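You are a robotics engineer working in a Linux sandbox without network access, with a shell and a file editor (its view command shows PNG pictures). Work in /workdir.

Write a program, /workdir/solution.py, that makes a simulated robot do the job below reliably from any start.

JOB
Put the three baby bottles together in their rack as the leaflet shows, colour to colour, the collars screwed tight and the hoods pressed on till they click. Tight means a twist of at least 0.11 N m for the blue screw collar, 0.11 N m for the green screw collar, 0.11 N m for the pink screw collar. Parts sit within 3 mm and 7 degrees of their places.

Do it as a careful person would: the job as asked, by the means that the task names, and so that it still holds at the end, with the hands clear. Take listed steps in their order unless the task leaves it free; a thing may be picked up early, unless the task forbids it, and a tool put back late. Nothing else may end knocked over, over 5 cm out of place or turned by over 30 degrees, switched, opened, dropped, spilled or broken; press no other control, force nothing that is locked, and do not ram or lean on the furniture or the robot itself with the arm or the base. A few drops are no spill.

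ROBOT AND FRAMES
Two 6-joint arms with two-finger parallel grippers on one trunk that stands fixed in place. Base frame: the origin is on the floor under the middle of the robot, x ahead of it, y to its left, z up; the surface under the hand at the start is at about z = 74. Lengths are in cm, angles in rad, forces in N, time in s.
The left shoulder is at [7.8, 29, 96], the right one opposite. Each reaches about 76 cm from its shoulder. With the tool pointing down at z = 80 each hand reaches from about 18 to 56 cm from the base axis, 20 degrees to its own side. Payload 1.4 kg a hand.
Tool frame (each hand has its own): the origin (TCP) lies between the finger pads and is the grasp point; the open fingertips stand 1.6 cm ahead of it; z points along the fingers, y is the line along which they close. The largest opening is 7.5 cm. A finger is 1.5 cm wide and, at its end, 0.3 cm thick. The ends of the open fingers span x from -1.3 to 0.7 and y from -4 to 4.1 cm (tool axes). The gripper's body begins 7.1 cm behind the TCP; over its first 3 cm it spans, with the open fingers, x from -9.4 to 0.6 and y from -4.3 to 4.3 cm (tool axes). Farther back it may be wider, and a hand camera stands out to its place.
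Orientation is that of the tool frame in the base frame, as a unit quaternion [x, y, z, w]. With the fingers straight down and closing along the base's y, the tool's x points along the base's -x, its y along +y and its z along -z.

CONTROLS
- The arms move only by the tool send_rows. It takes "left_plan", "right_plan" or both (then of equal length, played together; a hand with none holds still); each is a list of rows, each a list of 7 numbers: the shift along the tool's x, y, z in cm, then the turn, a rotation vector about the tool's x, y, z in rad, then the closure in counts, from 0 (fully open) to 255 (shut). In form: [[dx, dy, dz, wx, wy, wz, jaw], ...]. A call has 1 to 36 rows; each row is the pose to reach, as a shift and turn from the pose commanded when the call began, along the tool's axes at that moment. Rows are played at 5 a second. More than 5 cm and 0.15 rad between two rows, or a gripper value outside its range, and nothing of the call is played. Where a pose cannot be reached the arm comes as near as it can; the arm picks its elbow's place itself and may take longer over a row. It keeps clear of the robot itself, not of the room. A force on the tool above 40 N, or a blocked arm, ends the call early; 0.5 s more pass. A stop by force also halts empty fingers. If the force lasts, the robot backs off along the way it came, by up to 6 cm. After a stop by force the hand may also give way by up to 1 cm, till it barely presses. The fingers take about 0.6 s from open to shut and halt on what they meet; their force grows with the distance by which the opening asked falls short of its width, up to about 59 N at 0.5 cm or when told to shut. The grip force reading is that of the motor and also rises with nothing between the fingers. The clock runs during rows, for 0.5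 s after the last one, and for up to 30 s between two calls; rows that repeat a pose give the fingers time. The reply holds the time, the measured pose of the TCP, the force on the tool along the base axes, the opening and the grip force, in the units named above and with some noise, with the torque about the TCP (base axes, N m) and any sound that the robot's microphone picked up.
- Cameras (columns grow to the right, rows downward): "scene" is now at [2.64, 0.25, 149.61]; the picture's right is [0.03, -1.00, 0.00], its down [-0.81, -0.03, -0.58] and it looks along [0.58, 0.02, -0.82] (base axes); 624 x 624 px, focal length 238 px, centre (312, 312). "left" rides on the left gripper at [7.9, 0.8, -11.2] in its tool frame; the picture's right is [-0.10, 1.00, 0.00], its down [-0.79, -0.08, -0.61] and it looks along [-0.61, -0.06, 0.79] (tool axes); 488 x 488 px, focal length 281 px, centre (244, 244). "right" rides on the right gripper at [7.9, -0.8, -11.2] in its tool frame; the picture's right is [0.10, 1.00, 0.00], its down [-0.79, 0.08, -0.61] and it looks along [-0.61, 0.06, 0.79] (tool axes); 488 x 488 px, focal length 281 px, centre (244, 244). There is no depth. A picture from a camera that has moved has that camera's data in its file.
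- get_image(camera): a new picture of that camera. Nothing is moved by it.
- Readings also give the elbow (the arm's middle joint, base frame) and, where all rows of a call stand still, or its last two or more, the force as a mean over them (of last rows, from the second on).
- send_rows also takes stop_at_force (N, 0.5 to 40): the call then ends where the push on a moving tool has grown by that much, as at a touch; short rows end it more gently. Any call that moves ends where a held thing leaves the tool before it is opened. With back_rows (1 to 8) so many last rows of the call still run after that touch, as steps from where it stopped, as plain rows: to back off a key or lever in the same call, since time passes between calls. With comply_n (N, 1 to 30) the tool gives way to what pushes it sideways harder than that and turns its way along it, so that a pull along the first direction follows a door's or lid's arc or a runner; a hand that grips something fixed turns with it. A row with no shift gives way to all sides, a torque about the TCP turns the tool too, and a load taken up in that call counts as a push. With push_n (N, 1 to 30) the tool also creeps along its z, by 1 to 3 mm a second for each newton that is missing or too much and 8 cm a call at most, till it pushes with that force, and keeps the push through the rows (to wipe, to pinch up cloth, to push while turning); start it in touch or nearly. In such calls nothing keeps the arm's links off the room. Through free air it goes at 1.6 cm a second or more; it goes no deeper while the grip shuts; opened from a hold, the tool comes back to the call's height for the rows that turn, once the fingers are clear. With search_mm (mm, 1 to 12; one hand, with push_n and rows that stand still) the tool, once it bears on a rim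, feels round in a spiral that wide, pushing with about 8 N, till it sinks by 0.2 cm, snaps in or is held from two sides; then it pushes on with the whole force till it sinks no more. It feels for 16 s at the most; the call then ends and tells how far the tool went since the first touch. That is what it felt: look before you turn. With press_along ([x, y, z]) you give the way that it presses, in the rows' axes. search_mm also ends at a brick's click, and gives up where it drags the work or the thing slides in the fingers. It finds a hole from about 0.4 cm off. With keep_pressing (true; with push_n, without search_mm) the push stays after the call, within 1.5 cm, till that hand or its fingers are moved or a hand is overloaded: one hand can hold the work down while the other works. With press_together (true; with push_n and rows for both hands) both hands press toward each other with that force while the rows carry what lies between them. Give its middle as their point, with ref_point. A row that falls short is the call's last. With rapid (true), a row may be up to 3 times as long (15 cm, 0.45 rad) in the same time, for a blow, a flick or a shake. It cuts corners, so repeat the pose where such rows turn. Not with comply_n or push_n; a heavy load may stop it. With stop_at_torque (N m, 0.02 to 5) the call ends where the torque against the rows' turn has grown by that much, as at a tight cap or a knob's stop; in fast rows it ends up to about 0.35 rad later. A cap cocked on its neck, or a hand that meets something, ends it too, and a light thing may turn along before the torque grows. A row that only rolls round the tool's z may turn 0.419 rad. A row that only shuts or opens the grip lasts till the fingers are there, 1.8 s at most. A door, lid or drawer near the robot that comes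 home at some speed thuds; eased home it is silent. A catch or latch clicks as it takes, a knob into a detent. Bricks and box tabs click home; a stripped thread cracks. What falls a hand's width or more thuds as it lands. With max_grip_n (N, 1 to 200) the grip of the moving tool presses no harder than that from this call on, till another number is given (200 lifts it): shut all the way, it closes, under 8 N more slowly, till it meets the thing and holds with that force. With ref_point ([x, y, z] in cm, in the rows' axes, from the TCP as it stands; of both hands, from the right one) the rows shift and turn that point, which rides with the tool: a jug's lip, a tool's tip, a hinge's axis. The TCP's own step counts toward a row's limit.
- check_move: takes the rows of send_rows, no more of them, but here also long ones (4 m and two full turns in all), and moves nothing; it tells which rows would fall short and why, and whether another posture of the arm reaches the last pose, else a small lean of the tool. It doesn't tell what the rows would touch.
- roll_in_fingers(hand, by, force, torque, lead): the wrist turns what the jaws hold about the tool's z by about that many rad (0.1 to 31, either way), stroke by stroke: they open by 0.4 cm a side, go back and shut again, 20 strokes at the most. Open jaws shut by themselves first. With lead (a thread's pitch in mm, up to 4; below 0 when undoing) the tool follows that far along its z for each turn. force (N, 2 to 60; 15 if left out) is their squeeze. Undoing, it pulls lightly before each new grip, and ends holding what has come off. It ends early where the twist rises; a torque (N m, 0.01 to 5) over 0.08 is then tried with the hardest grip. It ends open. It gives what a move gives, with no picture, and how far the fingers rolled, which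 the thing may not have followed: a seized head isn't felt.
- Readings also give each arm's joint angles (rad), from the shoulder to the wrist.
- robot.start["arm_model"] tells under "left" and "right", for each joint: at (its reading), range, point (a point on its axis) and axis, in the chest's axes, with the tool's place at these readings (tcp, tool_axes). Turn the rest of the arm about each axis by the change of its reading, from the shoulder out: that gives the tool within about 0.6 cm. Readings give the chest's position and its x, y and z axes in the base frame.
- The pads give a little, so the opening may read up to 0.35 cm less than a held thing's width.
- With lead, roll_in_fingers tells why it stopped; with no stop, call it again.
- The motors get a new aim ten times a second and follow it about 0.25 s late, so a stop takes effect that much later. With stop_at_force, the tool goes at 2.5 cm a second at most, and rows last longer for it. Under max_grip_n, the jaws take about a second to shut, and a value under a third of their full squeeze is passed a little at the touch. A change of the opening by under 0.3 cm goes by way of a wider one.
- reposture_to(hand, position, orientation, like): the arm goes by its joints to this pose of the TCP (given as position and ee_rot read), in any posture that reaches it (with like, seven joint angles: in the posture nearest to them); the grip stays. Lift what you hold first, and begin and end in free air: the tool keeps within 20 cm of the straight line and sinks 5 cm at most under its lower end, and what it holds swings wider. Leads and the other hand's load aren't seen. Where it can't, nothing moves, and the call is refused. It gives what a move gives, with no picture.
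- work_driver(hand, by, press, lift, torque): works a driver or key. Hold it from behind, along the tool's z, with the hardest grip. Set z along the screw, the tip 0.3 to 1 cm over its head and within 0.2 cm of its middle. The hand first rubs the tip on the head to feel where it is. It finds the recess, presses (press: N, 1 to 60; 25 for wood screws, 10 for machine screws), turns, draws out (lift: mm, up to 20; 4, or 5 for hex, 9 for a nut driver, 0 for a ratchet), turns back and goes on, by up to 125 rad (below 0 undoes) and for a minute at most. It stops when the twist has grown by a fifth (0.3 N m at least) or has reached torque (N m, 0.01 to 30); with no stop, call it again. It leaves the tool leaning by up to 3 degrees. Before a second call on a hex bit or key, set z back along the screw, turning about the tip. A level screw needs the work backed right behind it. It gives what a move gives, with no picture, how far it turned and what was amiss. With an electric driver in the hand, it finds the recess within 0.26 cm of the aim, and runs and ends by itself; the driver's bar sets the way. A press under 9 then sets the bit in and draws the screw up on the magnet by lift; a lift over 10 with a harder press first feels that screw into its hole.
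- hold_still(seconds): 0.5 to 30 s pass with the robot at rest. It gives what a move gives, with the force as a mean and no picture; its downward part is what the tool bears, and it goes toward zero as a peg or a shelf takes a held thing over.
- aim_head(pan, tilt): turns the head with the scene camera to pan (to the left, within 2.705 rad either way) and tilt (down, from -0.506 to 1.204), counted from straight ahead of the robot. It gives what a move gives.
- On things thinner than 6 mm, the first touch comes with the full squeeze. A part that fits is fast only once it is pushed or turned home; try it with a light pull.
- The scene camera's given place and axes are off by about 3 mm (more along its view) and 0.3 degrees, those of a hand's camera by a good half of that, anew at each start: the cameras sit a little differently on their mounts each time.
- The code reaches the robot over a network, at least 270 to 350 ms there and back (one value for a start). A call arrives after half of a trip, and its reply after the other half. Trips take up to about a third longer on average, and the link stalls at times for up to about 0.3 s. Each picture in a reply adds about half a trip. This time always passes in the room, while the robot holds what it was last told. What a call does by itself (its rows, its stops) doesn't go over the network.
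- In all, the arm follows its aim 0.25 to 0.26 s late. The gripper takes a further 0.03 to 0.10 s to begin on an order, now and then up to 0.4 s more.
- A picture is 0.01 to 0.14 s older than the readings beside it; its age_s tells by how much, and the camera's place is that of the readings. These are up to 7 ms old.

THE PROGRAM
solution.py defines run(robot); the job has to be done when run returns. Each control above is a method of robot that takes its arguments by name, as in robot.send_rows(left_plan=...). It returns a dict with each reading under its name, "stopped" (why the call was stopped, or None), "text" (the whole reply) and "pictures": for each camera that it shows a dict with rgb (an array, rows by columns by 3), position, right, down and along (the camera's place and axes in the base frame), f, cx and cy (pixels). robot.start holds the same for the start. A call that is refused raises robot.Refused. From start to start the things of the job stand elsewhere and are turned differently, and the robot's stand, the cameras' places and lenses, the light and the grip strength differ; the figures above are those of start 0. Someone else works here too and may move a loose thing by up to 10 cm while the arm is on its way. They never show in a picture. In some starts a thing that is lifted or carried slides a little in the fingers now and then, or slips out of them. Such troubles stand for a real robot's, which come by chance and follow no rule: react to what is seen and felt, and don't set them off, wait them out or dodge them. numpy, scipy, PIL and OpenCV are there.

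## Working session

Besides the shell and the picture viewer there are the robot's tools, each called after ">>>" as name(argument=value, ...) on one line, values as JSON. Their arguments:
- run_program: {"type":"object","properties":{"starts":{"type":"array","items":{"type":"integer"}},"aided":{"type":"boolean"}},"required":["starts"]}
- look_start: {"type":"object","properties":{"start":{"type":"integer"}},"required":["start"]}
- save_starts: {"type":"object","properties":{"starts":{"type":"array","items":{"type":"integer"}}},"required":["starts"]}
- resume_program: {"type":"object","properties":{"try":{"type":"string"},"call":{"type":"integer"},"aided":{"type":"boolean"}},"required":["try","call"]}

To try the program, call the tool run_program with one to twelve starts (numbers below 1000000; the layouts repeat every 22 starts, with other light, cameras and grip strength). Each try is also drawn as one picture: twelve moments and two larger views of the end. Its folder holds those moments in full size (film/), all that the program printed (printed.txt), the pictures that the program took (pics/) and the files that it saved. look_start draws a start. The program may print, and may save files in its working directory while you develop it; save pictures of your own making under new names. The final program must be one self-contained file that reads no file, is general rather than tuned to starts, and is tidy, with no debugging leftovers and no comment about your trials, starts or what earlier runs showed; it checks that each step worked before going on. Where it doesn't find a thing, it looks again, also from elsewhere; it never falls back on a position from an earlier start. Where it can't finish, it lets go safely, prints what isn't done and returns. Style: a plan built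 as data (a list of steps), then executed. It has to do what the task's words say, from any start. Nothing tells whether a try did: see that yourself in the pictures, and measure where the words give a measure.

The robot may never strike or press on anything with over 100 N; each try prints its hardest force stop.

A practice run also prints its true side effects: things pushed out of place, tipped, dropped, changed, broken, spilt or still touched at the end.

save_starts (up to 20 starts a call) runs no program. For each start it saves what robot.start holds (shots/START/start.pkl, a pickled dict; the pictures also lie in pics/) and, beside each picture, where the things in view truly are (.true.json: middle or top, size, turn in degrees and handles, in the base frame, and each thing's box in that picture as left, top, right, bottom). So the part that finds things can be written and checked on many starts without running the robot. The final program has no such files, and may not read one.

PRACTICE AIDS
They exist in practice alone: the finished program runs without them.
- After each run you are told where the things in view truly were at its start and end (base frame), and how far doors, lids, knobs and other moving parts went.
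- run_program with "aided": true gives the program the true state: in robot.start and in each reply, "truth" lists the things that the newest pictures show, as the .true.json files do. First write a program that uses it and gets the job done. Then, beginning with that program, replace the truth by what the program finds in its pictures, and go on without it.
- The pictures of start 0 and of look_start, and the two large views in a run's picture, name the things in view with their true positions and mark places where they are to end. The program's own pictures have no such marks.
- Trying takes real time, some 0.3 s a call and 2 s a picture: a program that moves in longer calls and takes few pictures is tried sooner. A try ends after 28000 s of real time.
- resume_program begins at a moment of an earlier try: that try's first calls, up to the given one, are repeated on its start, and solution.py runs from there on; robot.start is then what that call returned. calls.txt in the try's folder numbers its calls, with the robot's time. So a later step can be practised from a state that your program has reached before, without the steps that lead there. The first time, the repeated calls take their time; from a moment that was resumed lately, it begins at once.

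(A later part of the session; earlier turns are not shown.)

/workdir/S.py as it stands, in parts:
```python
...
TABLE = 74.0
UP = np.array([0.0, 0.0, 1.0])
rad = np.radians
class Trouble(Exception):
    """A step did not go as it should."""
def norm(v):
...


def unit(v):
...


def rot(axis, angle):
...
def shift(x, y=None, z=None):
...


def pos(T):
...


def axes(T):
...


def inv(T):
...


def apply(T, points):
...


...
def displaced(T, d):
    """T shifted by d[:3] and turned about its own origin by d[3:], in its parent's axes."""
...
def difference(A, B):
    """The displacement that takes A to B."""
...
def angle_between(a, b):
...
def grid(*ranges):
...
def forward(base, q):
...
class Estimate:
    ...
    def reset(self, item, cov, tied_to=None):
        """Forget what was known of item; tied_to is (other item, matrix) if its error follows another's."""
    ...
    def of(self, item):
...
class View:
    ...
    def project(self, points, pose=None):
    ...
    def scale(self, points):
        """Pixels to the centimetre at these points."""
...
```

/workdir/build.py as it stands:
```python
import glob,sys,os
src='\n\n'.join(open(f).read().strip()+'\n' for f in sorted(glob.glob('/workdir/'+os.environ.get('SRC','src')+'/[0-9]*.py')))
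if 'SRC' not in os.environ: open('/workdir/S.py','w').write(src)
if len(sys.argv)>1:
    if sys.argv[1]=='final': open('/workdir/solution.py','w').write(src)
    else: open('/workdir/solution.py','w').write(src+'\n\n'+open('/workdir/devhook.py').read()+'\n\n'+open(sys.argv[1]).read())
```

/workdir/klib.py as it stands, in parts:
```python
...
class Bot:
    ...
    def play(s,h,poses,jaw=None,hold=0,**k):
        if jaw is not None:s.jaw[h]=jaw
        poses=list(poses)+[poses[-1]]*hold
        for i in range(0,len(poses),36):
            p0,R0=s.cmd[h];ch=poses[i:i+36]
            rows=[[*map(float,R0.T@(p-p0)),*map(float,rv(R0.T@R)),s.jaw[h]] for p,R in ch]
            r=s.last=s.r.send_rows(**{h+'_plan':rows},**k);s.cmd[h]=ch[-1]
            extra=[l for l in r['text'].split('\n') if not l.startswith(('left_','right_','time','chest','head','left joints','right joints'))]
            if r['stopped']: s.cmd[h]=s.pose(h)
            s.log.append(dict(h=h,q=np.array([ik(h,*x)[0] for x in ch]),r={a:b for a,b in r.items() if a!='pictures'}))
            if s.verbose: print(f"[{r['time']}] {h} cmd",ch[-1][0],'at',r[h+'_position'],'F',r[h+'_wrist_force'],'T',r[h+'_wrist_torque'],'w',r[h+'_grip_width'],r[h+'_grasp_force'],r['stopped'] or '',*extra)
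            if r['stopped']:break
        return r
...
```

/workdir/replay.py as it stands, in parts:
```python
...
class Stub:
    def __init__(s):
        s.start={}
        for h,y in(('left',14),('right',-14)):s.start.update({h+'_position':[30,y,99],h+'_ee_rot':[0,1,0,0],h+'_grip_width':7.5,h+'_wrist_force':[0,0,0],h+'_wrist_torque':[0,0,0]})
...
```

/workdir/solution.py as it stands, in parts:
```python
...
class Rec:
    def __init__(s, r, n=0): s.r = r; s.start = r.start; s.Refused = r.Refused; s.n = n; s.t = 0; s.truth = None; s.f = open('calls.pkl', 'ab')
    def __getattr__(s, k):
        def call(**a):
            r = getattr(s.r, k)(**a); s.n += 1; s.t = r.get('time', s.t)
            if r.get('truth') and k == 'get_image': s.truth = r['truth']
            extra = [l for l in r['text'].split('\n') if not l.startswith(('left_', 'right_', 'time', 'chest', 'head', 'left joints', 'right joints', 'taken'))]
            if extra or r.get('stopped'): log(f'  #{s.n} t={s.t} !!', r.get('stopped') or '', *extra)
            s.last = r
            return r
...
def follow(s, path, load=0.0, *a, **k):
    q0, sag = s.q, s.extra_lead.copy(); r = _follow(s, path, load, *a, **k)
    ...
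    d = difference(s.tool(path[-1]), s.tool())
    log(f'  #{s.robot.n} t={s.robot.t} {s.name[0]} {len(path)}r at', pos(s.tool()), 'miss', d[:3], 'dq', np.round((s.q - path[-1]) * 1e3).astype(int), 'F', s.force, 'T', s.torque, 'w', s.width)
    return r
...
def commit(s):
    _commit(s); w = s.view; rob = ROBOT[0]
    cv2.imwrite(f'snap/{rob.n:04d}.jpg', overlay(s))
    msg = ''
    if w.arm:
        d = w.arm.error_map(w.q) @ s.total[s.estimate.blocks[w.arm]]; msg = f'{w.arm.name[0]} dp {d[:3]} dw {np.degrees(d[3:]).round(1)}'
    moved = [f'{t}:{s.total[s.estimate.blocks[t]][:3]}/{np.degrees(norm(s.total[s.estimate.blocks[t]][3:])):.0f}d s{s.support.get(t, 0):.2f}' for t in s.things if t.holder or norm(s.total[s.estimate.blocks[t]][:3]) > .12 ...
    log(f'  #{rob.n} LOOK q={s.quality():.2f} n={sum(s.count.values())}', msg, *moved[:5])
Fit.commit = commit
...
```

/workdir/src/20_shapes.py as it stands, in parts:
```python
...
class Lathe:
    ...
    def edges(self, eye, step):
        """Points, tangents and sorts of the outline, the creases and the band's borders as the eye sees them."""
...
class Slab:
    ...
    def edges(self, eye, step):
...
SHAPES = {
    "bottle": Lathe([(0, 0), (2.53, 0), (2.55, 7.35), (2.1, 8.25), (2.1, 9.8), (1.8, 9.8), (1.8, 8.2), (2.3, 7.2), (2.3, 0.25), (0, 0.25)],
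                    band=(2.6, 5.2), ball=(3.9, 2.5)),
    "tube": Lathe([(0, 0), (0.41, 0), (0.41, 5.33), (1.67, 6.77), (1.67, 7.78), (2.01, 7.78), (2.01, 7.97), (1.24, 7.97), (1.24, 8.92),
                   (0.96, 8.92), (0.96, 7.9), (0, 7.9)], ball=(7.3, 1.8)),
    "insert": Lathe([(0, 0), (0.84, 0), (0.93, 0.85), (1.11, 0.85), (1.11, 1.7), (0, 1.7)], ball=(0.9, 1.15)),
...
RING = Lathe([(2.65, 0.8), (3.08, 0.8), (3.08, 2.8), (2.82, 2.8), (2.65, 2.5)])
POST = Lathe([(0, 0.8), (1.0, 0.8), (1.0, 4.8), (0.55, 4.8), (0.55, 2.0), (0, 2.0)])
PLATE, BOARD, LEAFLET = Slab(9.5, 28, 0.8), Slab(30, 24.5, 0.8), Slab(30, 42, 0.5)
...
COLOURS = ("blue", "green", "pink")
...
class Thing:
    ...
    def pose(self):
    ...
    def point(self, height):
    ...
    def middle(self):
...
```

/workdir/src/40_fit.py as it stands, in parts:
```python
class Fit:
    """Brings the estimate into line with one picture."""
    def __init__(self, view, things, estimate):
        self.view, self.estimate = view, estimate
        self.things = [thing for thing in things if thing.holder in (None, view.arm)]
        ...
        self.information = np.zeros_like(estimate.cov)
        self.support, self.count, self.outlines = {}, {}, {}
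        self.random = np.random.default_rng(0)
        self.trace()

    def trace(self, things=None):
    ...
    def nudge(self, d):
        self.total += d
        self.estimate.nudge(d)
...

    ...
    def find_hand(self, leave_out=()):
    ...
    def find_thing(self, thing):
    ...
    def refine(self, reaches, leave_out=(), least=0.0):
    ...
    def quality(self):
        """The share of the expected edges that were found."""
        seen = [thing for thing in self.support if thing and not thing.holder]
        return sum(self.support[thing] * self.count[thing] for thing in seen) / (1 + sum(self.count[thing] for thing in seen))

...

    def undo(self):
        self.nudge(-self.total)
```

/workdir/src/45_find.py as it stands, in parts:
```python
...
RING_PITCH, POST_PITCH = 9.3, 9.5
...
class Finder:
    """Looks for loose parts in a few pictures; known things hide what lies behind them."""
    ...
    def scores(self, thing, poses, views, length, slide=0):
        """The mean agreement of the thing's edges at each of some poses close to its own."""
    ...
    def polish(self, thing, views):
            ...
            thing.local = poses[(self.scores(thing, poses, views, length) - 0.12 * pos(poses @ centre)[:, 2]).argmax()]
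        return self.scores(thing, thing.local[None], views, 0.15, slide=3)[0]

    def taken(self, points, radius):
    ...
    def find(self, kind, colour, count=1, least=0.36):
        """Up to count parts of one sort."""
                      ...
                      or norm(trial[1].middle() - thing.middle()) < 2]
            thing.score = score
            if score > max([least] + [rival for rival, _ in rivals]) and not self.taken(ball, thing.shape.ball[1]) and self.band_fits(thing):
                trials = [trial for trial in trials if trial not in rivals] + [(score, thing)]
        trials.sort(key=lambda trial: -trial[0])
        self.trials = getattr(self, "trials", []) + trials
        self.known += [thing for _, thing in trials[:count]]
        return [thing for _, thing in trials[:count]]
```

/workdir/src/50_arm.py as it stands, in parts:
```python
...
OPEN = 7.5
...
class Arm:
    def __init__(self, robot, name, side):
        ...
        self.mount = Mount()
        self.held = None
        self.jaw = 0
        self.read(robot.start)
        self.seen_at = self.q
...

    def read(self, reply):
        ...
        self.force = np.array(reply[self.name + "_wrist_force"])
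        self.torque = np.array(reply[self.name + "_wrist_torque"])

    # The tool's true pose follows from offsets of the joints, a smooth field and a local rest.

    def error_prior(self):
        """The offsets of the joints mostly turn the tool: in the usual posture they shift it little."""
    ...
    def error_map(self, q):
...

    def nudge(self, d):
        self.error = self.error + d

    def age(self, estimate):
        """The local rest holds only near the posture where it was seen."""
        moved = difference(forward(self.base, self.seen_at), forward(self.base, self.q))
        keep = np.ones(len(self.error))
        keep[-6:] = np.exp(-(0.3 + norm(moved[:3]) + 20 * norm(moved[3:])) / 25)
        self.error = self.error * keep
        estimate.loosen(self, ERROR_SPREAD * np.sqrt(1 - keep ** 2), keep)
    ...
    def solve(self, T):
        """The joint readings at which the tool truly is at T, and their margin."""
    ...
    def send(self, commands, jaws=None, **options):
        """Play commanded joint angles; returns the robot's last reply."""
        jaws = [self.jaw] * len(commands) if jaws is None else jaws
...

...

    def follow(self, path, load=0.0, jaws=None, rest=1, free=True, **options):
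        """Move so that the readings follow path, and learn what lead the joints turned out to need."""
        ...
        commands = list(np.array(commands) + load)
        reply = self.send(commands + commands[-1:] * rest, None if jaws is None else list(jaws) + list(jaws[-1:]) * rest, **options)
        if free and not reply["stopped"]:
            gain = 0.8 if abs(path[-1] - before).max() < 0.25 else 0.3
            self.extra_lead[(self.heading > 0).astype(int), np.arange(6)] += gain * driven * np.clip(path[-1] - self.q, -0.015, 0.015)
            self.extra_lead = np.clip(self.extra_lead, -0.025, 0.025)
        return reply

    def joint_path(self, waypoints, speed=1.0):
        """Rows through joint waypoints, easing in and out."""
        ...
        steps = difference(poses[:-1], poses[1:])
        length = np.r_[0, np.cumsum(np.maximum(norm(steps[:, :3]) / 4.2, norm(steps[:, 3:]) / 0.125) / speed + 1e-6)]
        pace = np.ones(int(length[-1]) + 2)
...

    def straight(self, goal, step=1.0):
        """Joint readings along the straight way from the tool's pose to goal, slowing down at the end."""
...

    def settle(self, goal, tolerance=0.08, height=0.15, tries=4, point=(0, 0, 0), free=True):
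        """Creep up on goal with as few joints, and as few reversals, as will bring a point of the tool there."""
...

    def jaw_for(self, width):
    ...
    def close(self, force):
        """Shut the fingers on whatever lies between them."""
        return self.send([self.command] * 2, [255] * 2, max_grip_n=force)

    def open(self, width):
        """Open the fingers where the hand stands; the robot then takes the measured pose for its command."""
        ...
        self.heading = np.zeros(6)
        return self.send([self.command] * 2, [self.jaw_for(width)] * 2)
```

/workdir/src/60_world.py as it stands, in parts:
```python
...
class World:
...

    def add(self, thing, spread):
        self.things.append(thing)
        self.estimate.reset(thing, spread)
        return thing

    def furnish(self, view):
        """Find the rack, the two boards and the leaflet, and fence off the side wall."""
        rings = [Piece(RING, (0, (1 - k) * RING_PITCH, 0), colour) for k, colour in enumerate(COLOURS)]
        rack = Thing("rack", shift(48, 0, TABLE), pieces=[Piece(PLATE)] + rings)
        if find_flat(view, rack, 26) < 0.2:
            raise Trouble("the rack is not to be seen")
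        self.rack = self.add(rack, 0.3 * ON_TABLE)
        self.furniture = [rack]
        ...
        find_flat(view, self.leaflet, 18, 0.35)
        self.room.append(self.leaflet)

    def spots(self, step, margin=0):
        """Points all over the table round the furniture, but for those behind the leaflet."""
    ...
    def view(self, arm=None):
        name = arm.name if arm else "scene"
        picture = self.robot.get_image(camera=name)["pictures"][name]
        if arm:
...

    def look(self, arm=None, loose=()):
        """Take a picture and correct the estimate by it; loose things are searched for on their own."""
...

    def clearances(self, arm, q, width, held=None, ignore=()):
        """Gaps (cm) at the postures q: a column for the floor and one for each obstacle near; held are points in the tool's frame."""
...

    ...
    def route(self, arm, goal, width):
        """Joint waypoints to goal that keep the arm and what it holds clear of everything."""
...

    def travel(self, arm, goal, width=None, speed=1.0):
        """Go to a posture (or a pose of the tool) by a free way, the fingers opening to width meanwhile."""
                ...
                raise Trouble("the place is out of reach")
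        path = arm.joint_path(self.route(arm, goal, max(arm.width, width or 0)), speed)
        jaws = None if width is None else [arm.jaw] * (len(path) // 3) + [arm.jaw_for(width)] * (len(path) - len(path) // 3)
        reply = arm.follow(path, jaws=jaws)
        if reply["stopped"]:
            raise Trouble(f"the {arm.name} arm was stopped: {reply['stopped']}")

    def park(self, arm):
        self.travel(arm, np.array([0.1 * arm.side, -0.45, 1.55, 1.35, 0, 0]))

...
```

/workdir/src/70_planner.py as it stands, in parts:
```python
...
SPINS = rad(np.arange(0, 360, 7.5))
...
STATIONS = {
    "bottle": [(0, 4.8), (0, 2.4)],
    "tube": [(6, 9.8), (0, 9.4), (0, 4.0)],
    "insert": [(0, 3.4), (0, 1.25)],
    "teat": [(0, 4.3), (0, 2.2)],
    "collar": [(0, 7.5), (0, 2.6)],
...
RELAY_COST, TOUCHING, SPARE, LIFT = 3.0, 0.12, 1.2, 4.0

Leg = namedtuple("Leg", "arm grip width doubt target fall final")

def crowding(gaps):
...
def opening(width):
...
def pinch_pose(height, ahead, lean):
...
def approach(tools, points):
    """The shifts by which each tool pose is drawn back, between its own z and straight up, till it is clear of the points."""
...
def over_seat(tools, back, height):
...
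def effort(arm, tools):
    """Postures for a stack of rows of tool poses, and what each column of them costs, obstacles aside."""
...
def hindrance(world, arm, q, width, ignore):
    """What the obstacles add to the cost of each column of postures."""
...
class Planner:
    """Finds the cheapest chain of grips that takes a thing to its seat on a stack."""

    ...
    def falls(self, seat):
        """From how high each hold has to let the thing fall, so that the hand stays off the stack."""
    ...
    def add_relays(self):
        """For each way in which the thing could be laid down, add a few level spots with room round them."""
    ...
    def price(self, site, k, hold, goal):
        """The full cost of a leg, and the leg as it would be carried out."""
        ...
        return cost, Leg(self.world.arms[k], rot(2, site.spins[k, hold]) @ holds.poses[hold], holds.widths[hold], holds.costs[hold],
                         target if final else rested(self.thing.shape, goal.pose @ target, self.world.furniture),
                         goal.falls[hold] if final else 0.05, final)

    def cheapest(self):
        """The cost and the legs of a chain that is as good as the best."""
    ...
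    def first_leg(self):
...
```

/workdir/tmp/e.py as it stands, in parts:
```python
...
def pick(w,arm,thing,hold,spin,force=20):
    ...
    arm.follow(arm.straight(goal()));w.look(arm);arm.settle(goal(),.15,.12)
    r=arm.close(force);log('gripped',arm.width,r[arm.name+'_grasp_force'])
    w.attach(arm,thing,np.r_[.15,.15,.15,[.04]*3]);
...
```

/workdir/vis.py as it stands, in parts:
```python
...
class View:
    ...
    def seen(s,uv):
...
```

```bash
cd /workdir && python3 - <<'E'
p='/workdir/src/50_arm.py';s=open(p).read()
s=s.replace("""        self.held = None
        self.jaw = 0
""","""        self.held, self.gripped, self.doubt = None, 0.0, 0.0
        self.jaw, self.adrift, self.clicked = 0, False, False
""")
s=s.replace("""        self.torque = np.array(reply[self.name + "_wrist_torque"])
""","""        self.torque = np.array(reply[self.name + "_wrist_torque"])
        self.clicked |= "click" in reply["text"]
""")
s=s.replace('''        """Play commanded joint angles; returns the robot's last reply."""''','''        """Play commanded joint angles."""''')
s=s.replace("""            if reply["stopped"]:
                self.command, self.heading = self.q, np.zeros(6)
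                break
        return reply
""","""            if reply["stopped"] or "short by" in reply["text"]:
                self.command, self.heading, self.adrift = self.q, np.zeros(6), True
                raise Trouble(f"the {self.name} arm was stopped: {reply['stopped'] or 'out of reach'}")

    def anchor(self):
        \"\"\"After a stop the robot's command is known only roughly: set it anew.\"\"\"
        if self.adrift:
            pose, self.command, self.adrift = forward(self.base, self.q), self.q, False
            self.read(self.robot.reposture_to(hand=self.name, position=pos(pose).tolist(), orientation=Rotation.from_matrix(axes(pose)).as_quat().tolist()))
""")
s=s.replace("""        reply = self.send(commands + commands[-1:] * rest, None if jaws is None else list(jaws) + list(jaws[-1:]) * rest, **options)
        if free and not reply["stopped"]:""","""        self.send(commands + commands[-1:] * rest, None if jaws is None else list(jaws) + list(jaws[-1:]) * rest)
        if free:""")
s=s.replace("rest=1, free=True, **options):","rest=1, free=True):")
s=s.replace("""            self.extra_lead = np.clip(self.extra_lead, -0.025, 0.025)
        return reply
""","""            self.extra_lead = np.clip(self.extra_lead, -0.025, 0.025)
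""")
s=s.replace('''    def settle(self''','''    def withdraw(self, way):
        """Shift the tool by way, or by as much of that as is within reach."""
        path, margin = self.solve(shift(np.linspace(0, 1, 3 + int(norm(way) / 1.2))[1:, None] * way) @ self.tool())
        path = path[np.cumprod(margin > 0.02) > 0]
        if len(path):
            self.follow(path)

    def settle(self''')
s=s.replace("        return self.send([self.command] * 2, [255] * 2","        self.send([self.command] * 2, [255] * 2").replace("        return self.send([self.command] * 2, [self.jaw_for","        self.send([self.command] * 2, [self.jaw_for")
open(p,'w').write(s)

p='/workdir/src/60_world.py';s=open(p).read()
s=s.replace('''    def add(self, thing, spread):
        self.things.append(thing)
        self.estimate.reset(thing, spread)
        return thing
''','''    def add(self, thing, spread):
        self.things.append(thing)
        self.estimate.reset(thing, thing.scatter(spread))
        return thing

    def loosen(self, thing, spread):
        self.estimate.loosen(thing, thing.scatter(spread))
''')
a=s.index('    def look(');b=s.index('    def clearances')
s=s[:a]+'''    def align(self, view, loose):
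        """Fit a hand's picture; things whose places are vague are searched for on their own."""
        fit = Fit(view, self.things, self.estimate)
        vague = [thing for thing in fit.things if thing in loose or (thing.kind in SHAPES and len(fit.outlines[thing][0]) > 12 and
                 np.trace(self.estimate.of(thing)[:3, :3]) * view.scale(thing.middle()) ** 2 > 16)]
        fit.find_hand()
        fit.refine((4, 3), leave_out=vague)
        for thing in vague:
            fit.find_thing(thing)
        fit.refine((3, 3))
        fit.trace()
        fit.refine((2, 2), least=0.3)
        return fit

    def look(self, arm, loose=()):
        """Take a picture and correct the estimate by it. After a poor match the hand is searched for more widely."""
        view = self.view(arm)
        fit = self.align(view, loose)
        if fit.quality() < 0.55:
            found, cov = fit.total, self.estimate.cov.copy()
            fit.nudge(-found)
            self.estimate.loosen(arm, 0.5 * arm.error_prior() + np.diag(np.r_[np.zeros(21), [0.4] * 3, [0.02] * 3] ** 2))
            wider = self.align(view, loose)
            if wider.quality() > fit.quality() + 0.12:
                fit = wider
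            else:
                wider.nudge(-wider.total)
                self.estimate.cov = cov
                fit.nudge(found)
        fit.commit()
        return fit

'''+s[b:]
a=s.index('        path = arm.joint_path(self.route');
s=s[:a]+'''        arm.anchor()
        path = arm.joint_path(self.route(arm, goal, max(arm.width, width or 0)))
        jaws = None if width is None else [arm.jaw] * (len(path) // 3) + [arm.jaw_for(width)] * (len(path) - len(path) // 3)
        arm.follow(path, jaws=jaws)

    def park(self, arm):
        posture = np.array([0.1 * arm.side, -0.45, 1.55, 1.35, 0, 0])
        if abs(arm.q - posture).max() > 0.1:
            self.travel(arm, posture)

    def peer(self, arm, target, far, lean, turn):
        """Look at a point from about this distance, lean and side (degrees); None if no free posture does."""
        choices = grid(np.arange(-20, 71, 5), np.arange(-60, 61, 15), far * np.array([0.85, 1, 1.15]))
        out, camera = target - arm.base, np.array([7.9, 0.8 * arm.side, -11.2])
        tools = (shift(target) @ rot(2, np.arctan2(out[1], out[0]) + rad(choices[:, 1])) @ rot(1, np.pi - rad(choices[:, 0]))
                 @ shift(-camera - choices[:, 2:] * unit(np.array([-0.3, -0.03 * arm.side, 0.95]))))
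        q, margin = arm.solve(tools)
        order = np.argsort(abs(choices - [lean, turn, far]) @ [1, 0.7, 115 / far])
        for k in order[(margin[order] > 0.1) & (tools[order, 2, 3] > TABLE + 10)]:
            if self.clearances(arm, q[k:k + 1], OPEN).min() > 3.5 and self.apart(arm, q[k:k + 1])[0] > 3:
                self.travel(arm, q[k], OPEN)
                return self.look(arm)

    def attach(self, arm, thing, spread):
        thing.local, thing.holder, arm.held, arm.gripped = inv(arm.tool()) @ thing.local, arm, thing, arm.width
        self.estimate.reset(thing, thing.scatter(spread))

    def detach(self, arm, pose, spread):
        thing = arm.held
        thing.local, thing.holder, arm.held = pose, None, None
        self.estimate.reset(thing, thing.scatter(spread))
'''
s=s.replace("def travel(self, arm, goal, width=None, speed=1.0):","def travel(self, arm, goal, width=None):")
open(p,'w').write(s)
p='/workdir/src/50_arm.py';s=open(p).read()
s=s.replace("def joint_path(self, waypoints, speed=1.0):","def joint_path(self, waypoints):").replace(" / speed + 1e-6"," + 1e-6")
open(p,'w').write(s)
p='/workdir/src/40_fit.py';s=open(p).read()
s=s[:s.index('\n    def undo')]
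s=s.replace("self.total += d","self.total = self.total + d")
s=s.replace('''        seen = [thing for thing in self.support if thing and not thing.holder]
        return sum(self.support[thing] * self.count[thing] for thing in seen) / (1 + sum(self.count[thing] for thing in seen))''','''        seen = [thing for thing in self.things if not thing.holder]
        return (10 + sum(self.support[thing] * self.count[thing] for thing in seen)) / (10 + sum(self.count[thing] for thing in seen))''')
s=s.replace("self.support, self.count, self.outlines = {}, {}, {}","self.support, self.count, self.outlines = Counter(), Counter(), {}")
open(p,'w').write(s)

p='/workdir/src/20_shapes.py';s=open(p).read()
s=s.replace('''    def nudge(self, d):
        self.local = displaced(self.local, d)
''','''    def nudge(self, d):
        self.local = displaced(self.local, d)

    def scatter(self, spread):
        """The covariance of the pose under shifts and turns of this spread, about the TCP if held, else about the middle."""
        link = np.eye(6)
        link[:3, 3:] = np.cross(np.eye(3), pos(self.local) - (0 if self.holder else self.middle())).T
        return link @ np.diag(np.square(spread)) @ link.T
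''')
open(p,'w').write(s)
p='/workdir/src/45_find.py';s=open(p).read()
s=s.replace("            thing.score = score\n","").replace("""        self.trials = getattr(self, "trials", []) + trials\n""","")
s=s.replace("        return self.scores(thing, thing.local[None], views, 0.15, slide=3)[0]\n","""        return self.score(thing, views)

    def score(self, thing, views):
        return self.scores(thing, thing.local[None], views, 0.15, slide=3)[0]
""")
open(p,'w').write(s)
p='/workdir/src/70_planner.py';s=open(p).read()
s=s.replace('"tube": [(6, 9.8), (0, 9.4), (0, 4.0)]','"tube": [(6, 10.5), (0, 9.6), (0, 4.0)]')
s+='''
    def aside(self):
        """A leg that sets the held thing down on a free spot."""
        self.add_relays()
        start, own = self.sites[1], (self.world.arms.index(self.thing.holder), self.holds.own)
        goals = sorted((site for site in self.sites[2:] if np.isfinite(site.put_costs[own])), key=lambda site: site.put_costs[own])
        cost, leg = min((self.price(start, *own, goal) for goal in goals[:20]), key=lambda priced: priced[0], default=(np.inf, None))
        if np.isinf(cost):
            raise Trouble(f"there is no place to set the {self.thing} down")
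        return leg
'''
open(p,'w').write(s)
E
cat > src/80_job.py <<'E'
# ---------------------------------------------------------------------------
# The skills: finding, picking, putting, screwing and pressing, each with its check.
# ---------------------------------------------------------------------------

PARTS = Counter([(kind, colour if kind in ("bottle", "collar", "hood") else None)
                 for kind in ("collar", "hood", "insert", "bottle", "teat", "tube") for colour in COLOURS])

# What each part rests on, and how high above the foot of that.
SEATS = {"tube": ("bottle", 2.0), "insert": ("tube", 8.07), "teat": ("tube", 7.97), "collar": ("bottle", 9.3), "hood": ("collar", 1.95)}
THREAD_DEPTH = 0.65

# Rounds of pictures by either hand: a point (from the rack, toward the hand's own side), distance, lean and side.
ROUNDS = [
    [(-7, 10, 40, 0, 0), (-8, 42, 40, 0, 0), (20, 40, 40, 10, 0), (8, 22, 38, 20, 0), (0, 10, 42, 50, 25)],
    [(-14, 22, 30, -10, 0), (-10, 50, 30, 0, -30), (12, 48, 30, 20, -30), (22, 34, 30, 40, 30), (10, 8, 30, 35, 0)],
]
CLOSE_LOOKS = [(34, 5, 0), (30, 30, 35), (30, 30, -35)]

# Spreads of a pose (cm and rad) after what may have happened to it.
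SURVEYED = np.array([0.45, 0.45, 0.12, 0.07, 0.07, 0.07])
NUDGED = np.array([0.25, 0.25, 0.05, 0.04, 0.04, 0.05])
LET_GO = np.array([0.15, 0.15, 0.25, 0.04, 0.04, 0.01])
SEATED = np.array([0.05, 0.05, 0.01, 0.004, 0.004, 0.001])
PINCHED = np.array([0.2, 0.2, 0.2, 0.04, 0.07, 0.04])
SLID = np.array([0.5, 0.1, 0.5, 0.05, 0.2, 0.05])

CARRY_GRIP, SCREW_GRIP, SCREW_PRESS, TIGHT_TWIST = 20, 45, 16, 0.25
HOOD_PRESSES = (10, 17, 24, 31)


def change(a, b, height):
    """How far the point at this height on the axis lies apart in two poses, and how far the axes are turned."""
    return norm(pos(a @ shift(0, 0, height)) - pos(b @ shift(0, 0, height))), angle_between(a[:3, 2], b[:3, 2])


class Job:
    def __init__(self, robot):
        self.robot, self.world = robot, World(robot)
        self.stacks = {colour: {} for colour in COLOURS}
        self.last_seen = None

    # Finding.

    def survey(self):
        world = self.world
        for arm in world.arms:
            world.park(arm)
        for pan, tilt in ((0, 1.0), (0.25, 0.85), (-0.25, 0.85)):
            self.robot.aim_head(pan=pan, tilt=tilt)
            view = world.view()
            if world.furnish(view):
                return self.search([view])
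        raise Trouble("the rack is not to be seen")

    def missing(self):
        return PARTS - Counter((thing.kind, thing.colour) for thing in self.world.things)

    def search(self, views):
        """Look for the missing parts: first where one was last seen, then all over the table."""
        world, rack = self.world, pos(self.world.rack.local)
        tours = [[(arm, rack + [x, y * arm.side, 0], far, lean, turn * arm.side) for arm in world.arms for x, y, far, lean, turn in looks]
                 for looks in ROUNDS]
        if self.last_seen is not None:
            spot = self.last_seen * [1, 1, 0] + TABLE * UP
            tours.insert(0, [(min(world.arms, key=lambda arm: norm(spot - arm.base)), spot, *look) for look in CLOSE_LOOKS])
        self.last_seen = None
        for tour in tours:
            for arm, *look in tour:
                world.park(world.other(arm))
                fit = world.peer(arm, *look)
                views = views[-15:] + [fit.view] * (fit is not None)
            finder = Finder(views, world.furniture, world.things, world.spots(0.6))
            for (kind, colour), count in self.missing().items():
                for thing in finder.find(kind, colour, count, 0.36 if tour is tours[-1] else 0.42):
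                    world.add(thing, SURVEYED)
            if not self.missing():
                return

    def forget(self, thing, trouble):
        self.last_seen = thing.middle()
        if thing.holder:
            thing.holder.held = None
        self.world.things.remove(thing)
        raise Trouble(f"the {thing} {trouble}")

    def seek(self, thing, view, radius, least):
        """Move a thing to a clearly better match within radius, if there is one. Returns the score where it then lies."""
        steps = np.arange(-radius, radius + 0.1, 0.5)
        finder = Finder([view], self.world.furniture, [other for other in self.world.things if other is not thing and not other.holder],
                        thing.middle() + grid(steps, steps, [0]))
        for match in finder.find(thing.kind, thing.colour, 1, max(least, finder.score(thing, [view]) + 0.02)):
            apart, turned = change(thing.local, match.local, thing.shape.height / 2)
            if apart > 0.4 or turned > rad(10):
                thing.local = match.local
                self.world.estimate.reset(thing, thing.scatter(NUDGED))
            finder.known.remove(match)
        return finder.score(thing, [view])

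    def confirm(self, arm, thing):
        """Look at a loose part from close by: do it and its neighbours lie as expected?"""
        world = self.world
        before = {other: other.local for other in world.things if other.kind in SHAPES and not other.seated}
        world.loosen(thing, NUDGED)
        fit = world.look(arm, [thing])
        if self.seek(thing, fit.view, 2, 0.36) < 0.33 and self.seek(thing, fit.view, 13, 0.45) < 0.33:
            self.forget(thing, "is not where it was")
        for other in before:
            if other is not thing and fit.count[other] > 20 and fit.support[other] < 0.35:
                self.seek(other, fit.view, 13, 0.5)
        apart, turned = change(before[thing], thing.local, thing.shape.height / 2)
        return apart < 1 and turned < rad(10) and all(norm(pos(pose) - pos(other.local)) < 2 for other, pose in before.items())

    # Taking a part to its seat.

    def seat_of(self, kind, colour):
        if kind == "bottle":
            return shift(pos(self.world.rack.local @ shift(0, (1 - COLOURS.index(colour)) * RING_PITCH, PLATE.height)))
        under, height = SEATS[kind]
        under = self.stacks[colour][under]
        return shift(*under.point(under.shape.height)[:2], under.local[2, 3] + height)

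    def sits(self, thing, colour, above=0.0):
        """Whether a part stands on its seat, or at most so far above it."""
        miss = thing.middle() - pos(self.seat_of(thing.kind, colour)) - thing.shape.middle
        return norm(miss[:2]) < 0.3 + 0.15 * above and -0.5 < miss[2] < above + 0.35 and angle_between(thing.pose()[:3, 2], UP) < rad(7 + 2 * above)

    def planner(self, thing, colour):
        return Planner(self.world, thing, self.seat_of(thing.kind, colour), list(self.stacks[colour].values()))

    def part_for(self, kind, colour):
        """The part that goes to this seat; like parts are shared out so that their ways are easy."""
        def candidates():
            return [thing for thing in self.world.things if thing.kind == kind and thing.colour in (None, colour) and not thing.seated]

        if not candidates():
            self.search([])
        things = candidates()
        if not things:
            raise Trouble(f"no {kind} was found for the {colour} bottle")
        if len(things) == 1:
            return things[0]
        seats = [colour] + [other for other in COLOURS if other != colour and kind not in self.stacks[other] and SEATS[kind][0] in self.stacks[other]]
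        costs = [[min(self.planner(thing, seat).cheapest()[0], 15) for thing in things] for seat in seats[:len(things)]]
        return things[linear_sum_assignment(np.multiply(costs, [[1.1]] + [[1]] * (len(costs) - 1)))[1][0]]

    def seat(self, kind, colour):
        thing = self.part_for(kind, colour)
        for _ in range(14):
            leg = self.planner(thing, colour).first_leg()
            if not thing.holder:
                self.pick(thing, leg)
            elif not leg.final:
                self.set_down(thing, leg)
            elif self.set_in(thing, leg, colour):
                self.stacks[colour][kind] = thing
                return
        raise Trouble(f"the {thing} does not get to its seat")

    def spread_for(self, arm, tools, width, ignore):
        """An opening that leaves the fingers room both to the part and to its neighbours."""
        q = arm.solve(np.array(tools)[:, None])[0]
        return min(np.minimum(OPEN, opening(width) + np.array([0, 0.35, 0.7])),
                   key=lambda spread: hindrance(self.world, arm, q, spread, ignore)[0] + 2 * crowding((spread - width) / 2))

    def pick(self, thing, leg):
        world, arm = self.world, leg.arm

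        def goal(back=np.inf):
            tool = thing.pose() @ leg.grip
            way = approach(tool, apply(thing.pose(), thing.shape.rims))
            return shift(way * min(1, back / norm(way))) @ tool

        world.park(world.other(arm))
        world.travel(arm, goal(), self.spread_for(arm, [goal(0), goal(1.5), goal(3)], leg.width, [thing]))
        if not self.confirm(arm, thing):
            return
        arm.follow(arm.straight(goal(1.2)))
        before = thing.local
        world.loosen(thing, 0.4 * NUDGED)
        if world.look(arm, [thing]).support[thing] < 0.3 or change(before, thing.local, leg.grip[2, 3])[0] > 0.8:
            return arm.withdraw(pos(goal()) - pos(arm.tool()))
        arm.follow(arm.straight(goal(0), 0.5), free=False)
        arm.settle(goal(0), 0.15, 0.12, 2, free=False)
        arm.close(CARRY_GRIP)
        if not max(0.3, leg.width - 0.8) < arm.width < leg.width + 0.5:
            arm.open(opening(max(leg.width, arm.width)))
            arm.withdraw(pos(goal()) - pos(arm.tool()))
            raise Trouble(f"the fingers missed the {thing}")
        world.attach(arm, thing, PINCHED)
        arm.doubt = leg.doubt
        arm.withdraw(LIFT * UP)
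        self.check_hold(arm)

    def check_hold(self, arm, spread=0.3 * PINCHED):
        """See that the part is still between the fingers, and how it sits there; whether that is as it was."""
        thing, before = arm.held, arm.held.local
        for doubt in (spread, SLID, 2 * SLID):
            if arm.width < max(0.3, 0.45 * arm.gripped):
                self.forget(thing, "slipped out of the fingers")
            self.world.loosen(thing, doubt)
            fit = self.world.look(arm, [thing])
            if fit.support[thing] > 0.5 * fit.clarity(thing):
                apart, turned = change(before, thing.local, thing.shape.height / 2)
                return apart < 0.4 and turned < rad(6)
            thing.local = before
        raise Trouble(f"the {thing} cannot be made out in the fingers")

    def release(self, arm, pose, spread):
        """Let go of a part that will come to rest at pose, and lift the hand clear of it."""
        thing = arm.held
        arm.open(self.spread_for(arm, [arm.tool()], arm.width + 0.1, [other for other in self.world.things if other.seated and
                                                                      norm((other.middle() - thing.middle())[:2]) < 2]))
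        self.world.detach(arm, pose, spread)
        arm.withdraw((apply(pose, thing.shape.rims)[:, 2].max() + 3.2 - arm.tool()[2, 3]) * UP)

    def set_down(self, thing, leg):
        world, arm = self.world, leg.arm
        world.travel(arm, shift(LIFT * UP) @ leg.target @ inv(thing.local))
        if self.check_hold(arm, 0.5 * SLID):
            arm.follow(arm.straight(shift(leg.fall * UP) @ leg.target @ inv(thing.local), 0.7), free=False)
            self.release(arm, leg.rest, NUDGED)

    def set_in(self, thing, leg, colour):
        """Lower a part into its seat and let go; whether it then sits there."""
        world, arm = self.world, leg.arm
        first, *others, last = STATIONS[thing.kind]

        def goal(back, height):
            return over_seat(self.seat_of(thing.kind, colour) @ leg.target @ inv(thing.local), back, height)

        world.travel(arm, goal(*first))
        if not self.check_hold(arm, 0.5 * SLID):
            return False
        for station in others:
            arm.follow(arm.straight(goal(*station), 1.5))
            self.check_hold(arm)
            arm.settle(goal(*station), 0.3, 0.4, 2, pos(thing.local))
        for attempt in range(4):
            arm.follow(arm.straight(goal(*last)))
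            for _ in range(2):
                self.check_hold(arm)
                before = thing.point(0)
                arm.settle(goal(*last), 0.07, 0.25, 3, pos(thing.local))
                if norm(thing.point(0) - before) < 0.15:
                    break
            arm.follow(arm.straight(goal(0, leg.fall), 0.4), free=False)
            self.check_hold(arm)
            if self.sits(thing, colour, leg.fall):
                break
        else:
            arm.withdraw(first[1] * UP)
            raise Trouble(f"the {thing} does not go into its seat")
        self.release(arm, self.seat_of(thing.kind, colour), LET_GO)
        if world.look(arm, [thing]).support[thing] < 0.3:
            self.forget(thing, "did not stay in its seat")
        if self.sits(thing, colour):
            self.fasten(thing, self.seat_of(thing.kind, colour)[2, 3])
        return thing.seated

    def fasten(self, thing, height):
        thing.local, thing.seated = shift(*thing.middle()[:2], height), True
        self.world.estimate.reset(thing, thing.scatter(SEATED))

    # Working on a seated part.

    def stance_at(self, colour, kind, grips, width, spans):
        """The easiest of these grips on a seated part, with an arm and a run of spins that turns clockwise."""
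        world, stack, choices = self.world, self.stacks[colour], []
        for arm in world.arms:
            for grip in grips:
                q, costs = effort(arm, shift(pos(stack[kind].local) + np.outer([0, 5], UP))[:, None] @ rot(2, SPINS) @ grip)
                costs += hindrance(world, arm, q, width, list(stack.values()))
                for span in spans:
                    runs = np.arange(len(SPINS))[:, None] - np.arange(span)
                    worth = costs[runs].max(1) + costs[runs].mean(1) + 100 / span
                    choices.append((worth.min(), arm, grip, runs[worth.argmin()] * SPINS[1]))
        cost, arm, grip, spins = min(choices, key=lambda choice: choice[0])
        if np.isinf(cost):
            raise Trouble(f"no hand gets at the {colour} {kind}")
        world.park(world.other(arm))
        return arm, grip, spins

    def screw(self, kind, colour):
        """Turn the collar stroke by stroke, pressing so that the bottle stays put, till it is down and twice resists."""
        world, collar, spread = self.world, self.stacks[colour][kind], 6.8
        arm, grip, spins = self.stance_at(colour, kind, pinch_pose(1.45, 0.7, rad(np.arange(0, 49, 8))), spread, (10, 13, 16, 19, 22))

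        def goal(spin, height=0):
            return shift(pos(collar.local) + height * UP) @ rot(2, spin) @ grip

        world.travel(arm, goal(spins[0], 5), spread)
        world.look(arm)
        arm.follow(arm.straight(goal(spins[0])))
        firm, home = 0, self.seat_of(kind, colour)[2, 3] - THREAD_DEPTH
        for _ in range(int(2 * np.pi * 4.5 / (spins[0] - spins[-1]))):
            world.loosen(collar, [0.05, 0.05, 0.1, 0.005, 0.005, 0])
            world.look(arm, [collar])
            if firm >= 2 and collar.local[2, 3] < home + 0.25:
                self.fasten(collar, home)
                return arm.withdraw(7 * UP)
            arm.settle(goal(spins[0]), 0.15, 0.25, 2)
            arm.close(SCREW_GRIP)
            if abs(arm.width - 2 * collar.shape.radius) > 0.6:
                raise Trouble(f"the fingers missed the {collar}")
            path = arm.solve(goal(spins))[0]
            load = arm.load(path, -SCREW_PRESS * UP)
            arm.send(arm.q + np.outer([0.25, 0.5, 0.75, 1], load[0]))
            arm.follow(path, load, free=False)
            firm = firm + 1 if arm.torque[2] > TIGHT_TWIST else 0
            arm.send(arm.q + np.outer([0.6, 0.3, 0], load[-1]))
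            arm.open(spread)
            arm.follow(arm.solve(goal(spins[::-1]))[0])
        raise Trouble(f"the {collar} does not come tight")

    def press(self, kind, colour):
        """Push on the top of the hood with shut fingertips, harder and harder, till it clicks."""
        world, hood = self.world, self.stacks[colour][kind]
        grips = pinch_pose(hood.shape.height, 1.6, rad(np.arange(0, 49, 8))) @ shift(-0.5, 0, 0)
        arm, grip, (spin,) = self.stance_at(colour, kind, grips, 0, (1,))

        def goal(height):
            return shift(pos(hood.local) + height * UP) @ rot(2, spin) @ grip

        world.travel(arm, goal(3), 0)
        world.look(arm)
        arm.follow(arm.straight(goal(0.6)))
        world.look(arm)
        arm.settle(goal(0.6), 0.15, 0.25, 2)
        arm.clicked = False
        arm.follow(arm.straight(goal(0), 0.4), free=False)
        q, last = arm.solve(goal(-0.2))[0], 0
        for force in HOOD_PRESSES:
            if not arm.clicked:
                arm.follow([q] * 4, np.outer(np.linspace(last, force, 5)[1:], arm.load(q, -UP)), free=False)
                last = force
        arm.withdraw(3 * UP)
        world.loosen(hood, LET_GO)
        world.look(arm, [hood])
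        if not arm.clicked or not self.sits(hood, colour):
            raise Trouble(f"the {hood} does not click home")

    def free_hands(self):
        """After trouble: set down what is still held, open the fingers and lift the hands off the work."""
        for arm in self.world.arms:
            if arm.held:
                arm.close(CARRY_GRIP)
                for _ in range(3):
                    if arm.held:
                        self.check_hold(arm, SLID)
                        self.set_down(arm.held, Planner(self.world, arm.held, arm.held.pose(), []).aside())
            elif arm.tool()[2, 3] < TABLE + 20:
                if arm.jaw == 255:
                    arm.open(opening(arm.width))
                arm.withdraw(5 * UP)

    def finish(self):
        for arm in self.world.arms:
            self.world.park(arm)
E
cat > src/90_run.py <<'E'
# ---------------------------------------------------------------------------
# The plan, in the leaflet's order, and its execution.
# ---------------------------------------------------------------------------

Step = namedtuple("Step", "skill kind colour")
LAYERS = [("seat", "bottle"), ("seat", "tube"), ("seat", "insert"), ("seat", "teat"),
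          ("seat", "collar"), ("screw", "collar"), ("seat", "hood"), ("press", "hood")]
PLAN = [Step(skill, kind, colour) for skill, kind in LAYERS for colour in COLOURS]
ATTEMPTS = 6


def attempt(job, skill, *arguments):
    """Carry out one skill; returns what went wrong, or None."""
    try:
        getattr(job, skill)(*arguments)
    except (Trouble, job.robot.Refused) as trouble:
        return trouble


def execute(job, plan):
    """Work through the plan; a step that fails twice is put off till the end of its layer. Returns the steps not done."""
    waiting, failures, undone = list(plan), Counter(), []
    while waiting:
        step = waiting.pop(0)
        if any(other.colour == step.colour for other in undone):
            undone.append(step)
        elif trouble := attempt(job, *step):
            print(f"{step.skill} {step.kind} ({step.colour}): {trouble}")
            failures[step] += 1
            if attempt(job, "free_hands"):
                attempt(job, "free_hands")
            if failures[step] == ATTEMPTS:
                undone.append(step)
            else:
                waiting.insert(0 if failures[step] % 2 else sum(other[:2] == step[:2] for other in waiting), step)
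    return undone


def run(robot):
    job = Job(robot)
    trouble = attempt(job, "survey")
    if trouble:
        print(f"survey: {trouble}")
    undone = execute(job, PLAN) if job.world.furniture else PLAN
    attempt(job, "finish")
    for step in undone:
        print(f"not done: {step.skill} {step.kind} ({step.colour})")
E
python3 - <<'E'
p='/workdir/src/60_world.py';s=open(p).read()
s=s.replace('''            raise Trouble("the rack is not to be seen")\n''','''            return False\n''').replace("        self.room.append(self.leaflet)\n","        self.room.append(self.leaflet)\n        return True\n")
s=s.replace('and fence off the side wall."""','and fence off the side wall; whether the rack was seen."""')
open(p,'w').write(s)
p='/workdir/src/70_planner.py';s=open(p).read()
s=s.replace('"arm grip width doubt target fall final"','"arm grip width doubt target rest fall final"')
s=s.replace("""self.world.furniture),
                         goal.falls[hold]""","""self.world.furniture), goal.pose,
                         goal.falls[hold]""")
open(p,'w').write(s)
p='/workdir/src/80_job.py';s=open(p).read()
s=s.replace("if fit.support[thing] > 0.5 * fit.clarity(thing):","if fit.support[thing] > 0.4:")
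open(p,'w').write(s)
E
cat > devhook.py <<'E'
# ---- development hook ----
import pickle, os, time as _time, traceback, zlib
np.set_printoptions(precision=2, suppress=True, linewidth=200)
import sys as _sys, types as _types
_S = _types.ModuleType('S'); _sys.modules['S'] = _S
for _n, _v in list(globals().items()):
    if isinstance(_v, type) and _v.__module__ == __name__:
        _v.__module__ = 'S'; setattr(_S, _n, _v)
LOG = open('log.txt', 'a', buffering=1)
def log(*a): print(*a, file=LOG)
class Rec:
    def __init__(s, r, n=0): s.r = r; s.start = r.start; s.Refused = r.Refused; s.n = n; s.t = 0; s.truth = None; s.f = open('calls.pkl', 'ab')
    def __getattr__(s, k):
        def call(**a):
            try: r = getattr(s.r, k)(**a)
            except s.Refused as e: log(f'  #{s.n} !! REFUSED', k, e); raise
            s.n += 1; s.t = r.get('time', s.t)
            if r.get('truth') and k == 'get_image': s.truth = r['truth']
            extra = [l for l in r['text'].split('\n') if not l.startswith(('left_', 'right_', 'time', 'chest', 'head', 'left joints', 'right joints', 'taken'))]
            if extra or r.get('stopped'): log(f'  #{s.n} t={s.t} !!', r.get('stopped') or '', *extra)
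            s.last = r
            return r
        return call
def _shared(): return dict(SHAPES, RING=RING, POST=POST, PLATE=PLATE, BOARD=BOARD, LEAFLET=LEAFLET)
def snapshot(obj, name):
    ids = {id(v): k for k, v in _shared().items()}
    class P(pickle.Pickler):
        def persistent_id(s, o): return 'robot' if isinstance(o, Rec) else ids.get(id(o))
    with open(name, 'wb') as f: P(f).dump(obj)
def restore(name, robot=None):
    class U(pickle.Unpickler):
        def persistent_load(s, k): return robot if k == 'robot' else _shared()[k]
    return U(open(name, 'rb')).load()
def overlay(fit, rgb, sc=2):
    v = fit.view; im = cv2.resize(np.ascontiguousarray(rgb[..., ::-1]), None, fx=sc, fy=sc, interpolation=cv2.INTER_CUBIC)
    for t in fit.things:
        P = fit.edges(t)[0]
        if len(P):
            col = (0, 0, 255) if fit.support.get(t, 0) < .5 else (0, 255, 255)
            for a, b in (v.project(P) + .5) * sc:
                if 0 <= a < im.shape[1] - 1 and 0 <= b < im.shape[0] - 1: im[int(b):int(b) + 2, int(a):int(a) + 2] = col
    return im
_follow = Arm.follow
def follow(s, path, load=0.0, *a, **k):
    q0, sag = s.q, s.extra_lead.copy(); _follow(s, path, load, *a, **k)
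    pickle.dump(dict(n=s.robot.n, arm=s.name, q0=q0, path=np.array(path), cmd=s.command, q=s.q, sag=sag, heading=s.heading, load=load, F=s.force, T=s.torque, held=str(s.held)), s.robot.f); s.robot.f.flush()
    d = difference(s.tool(path[-1]), s.tool())
    log(f'  #{s.robot.n} t={s.robot.t} {s.name[0]} {len(path)}r at', pos(s.tool()), 'miss', d[:3], 'dq', np.round((s.q - path[-1]) * 1e3).astype(int), 'F', s.force, 'T', s.torque, 'w', s.width)
Arm.follow = follow
_view = World.view
PIC = [None]
def view(s, arm=None):
    os.makedirs('snap', exist_ok=True); rob = s.robot
    v = _view(s, arm); p = PIC[0] = rob.last['pictures'][arm.name if arm else 'scene']
    snapshot((s, arm, dict(p, rgb=cv2.imencode('.png', p['rgb'])[1]), rob.truth), f'snap/{rob.n:04d}.pkl')
    return v
World.view = view
_commit = Fit.commit
def tilt_of(T): return np.degrees(angle_between(T[:3, 2], UP))
def commit(s):
    _commit(s); w = s.view; rob = ROBOT[0]
    cv2.imwrite(f'snap/{rob.n:04d}.jpg', overlay(s, PIC[0]['rgb']))
    msg = ''
    if w.arm:
        d = w.arm.error_map(w.q) @ s.total[s.estimate.blocks[w.arm]]; msg = f'{w.arm.name[0]} dp {d[:3]} dw {np.degrees(d[3:]).round(1)}'
    moved = [f'{t}:{s.total[s.estimate.blocks[t]][:3]}/{np.degrees(norm(s.total[s.estimate.blocks[t]][3:])):.0f}d s{s.support[t]:.2f}n{s.count[t]}' for t in sorted(s.things, key=lambda t: t is not FOCUS[0]) if t is FOCUS[0] or norm(s.total[s.estimate.blocks[t]][:3]) > .3]
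    log(f'  #{rob.n} LOOK q={s.quality():.2f} n={sum(s.count.values())}', msg, *moved[:3], truth_note(FOCUS[0]))
Fit.commit = commit
ROBOT = [None]; FOCUS = [None]
def kind_of(n): return 'hood' if 'hood' in n else n.split()[-1]
def truth_note(thing):
    if thing is None: return ''
    c = [t for t in ROBOT[0].truth or [] if kind_of(t['name']) == thing.kind and norm(thing.middle() - t['centre']) < 4]
    return ' '.join(f"ERR {thing.middle() - t['centre']} t{tilt_of(thing.pose()):.0f}/{t['tilt']}" for t in c)
def wrap(cls, name, before=None, after=None):
    f = getattr(cls, name)
    def g(*a, **k):
        if before: before(*a)
        r = f(*a, **k)
        if after: after(r, *a)
        return r
    setattr(cls, name, g)
def say(leg): return f"{leg.arm.name} lean {np.degrees(np.arctan2(-leg.grip[2,0],-leg.grip[2,2])):.0f} w{leg.width:.2f} d{leg.doubt:g} final {leg.final} fall {leg.fall:.2f} rest {pos(leg.rest)} t{tilt_of(leg.rest):.0f}"
def focus(j, t, leg, *a, what=''): FOCUS[0] = t; log(what, t, t.middle(), f't{tilt_of(t.pose()):.0f}', say(leg))
for _n in ('pick', 'set_down', 'set_in'): wrap(Job, _n, lambda *a, _n=_n: focus(*a, what=_n.upper()))
for _n in ('screw', 'press'): wrap(Job, _n, lambda j, k, c: FOCUS.__setitem__(0, j.stacks[c][k]))
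wrap(Planner, 'cheapest', after=lambda r, p: r[0] > 7 and log(f'   plan {p.thing} cost {r[0]:.1f} legs {len(r[1])} sites {len(p.sites)}'))
wrap(Job, 'seek', after=lambda r, j, t, v, rad_, least: log(f'   seek {t} r{rad_} -> {r:.2f}', t.middle(), f't{tilt_of(t.pose()):.0f}'))
wrap(Job, 'sits', after=lambda r, j, t, c, *a: log('   sits', r, t, t.middle() - pos(j.seat_of(t.kind, c)) - t.shape.middle, f't{tilt_of(t.pose()):.1f}', *a))
wrap(Job, 'stance_at', after=lambda r, *a: log('   stance', r[0].name, f'lean {np.degrees(np.arccos(-r[1][2,2])):.0f}', np.degrees(r[2][[0, -1]])))
wrap(Arm, 'close', after=lambda r, a, f: log(f'  #{a.robot.n} closed', a.width, a.robot.last[a.name + '_grasp_force']))
wrap(Job, 'search', after=lambda r, j, v: log('FOUND', *[f'{t}{t.middle()[:2].round().astype(int)}t{tilt_of(t.pose()):.0f}' for t in j.world.things if t.kind in SHAPES and not t.seated], 'MISSING', dict(j.missing())))
_attempt = attempt
def attempt(job, skill, *a):
    n = job.robot.n; log('STEP', skill, *a, f'#{n} t={job.robot.t} cpu={_time.process_time():.0f}')
    snapshot((job, (skill, *a)), f'step{n:04d}.pkl')
    r = _attempt(job, skill, *a)
    if r: log('TROUBLE', skill, *a, r); log(''.join(traceback.format_tb(r.__traceback__)[1:]).count('\n') and ' < '.join(f'{f.name}:{f.lineno}' for f in traceback.extract_tb(r.__traceback__) if f.name != 'g'))
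    return r
_run = run
def run(robot):
    ROBOT[0] = Rec(robot); _run(ROBOT[0]); log('END', f't={ROBOT[0].t} cpu={_time.process_time():.0f}')
def resume(robot, run_, n, until=None):
    rob = ROBOT[0] = Rec(robot, n); job, step = restore(f'/workdir/runs/{run_}/step{n:04d}.pkl', rob)
    if until is False: return job
    plan = [s for s in PLAN[PLAN.index(step) // 3 * 3:until] if s.skill != 'seat' and PLAN.index(s) >= PLAN.index(step) or s.skill == 'seat' and s.kind not in job.stacks[s.colour]]
    log('UNDONE', execute(job, plan)); attempt(job, 'finish')
E
echo "" > tmp/none.py; python3 build.py tmp/none.py; python3 -c "import S"; df -h /workdir | tail -1; du -sh runs
```

```text
/dev/vda        252G  3.0G   79G   4% /
835M	runs
```

```bash
cd /workdir && sed -i "s/s.start={}/s.start={'text':''}/" replay.py
```

```text
(no output)
```

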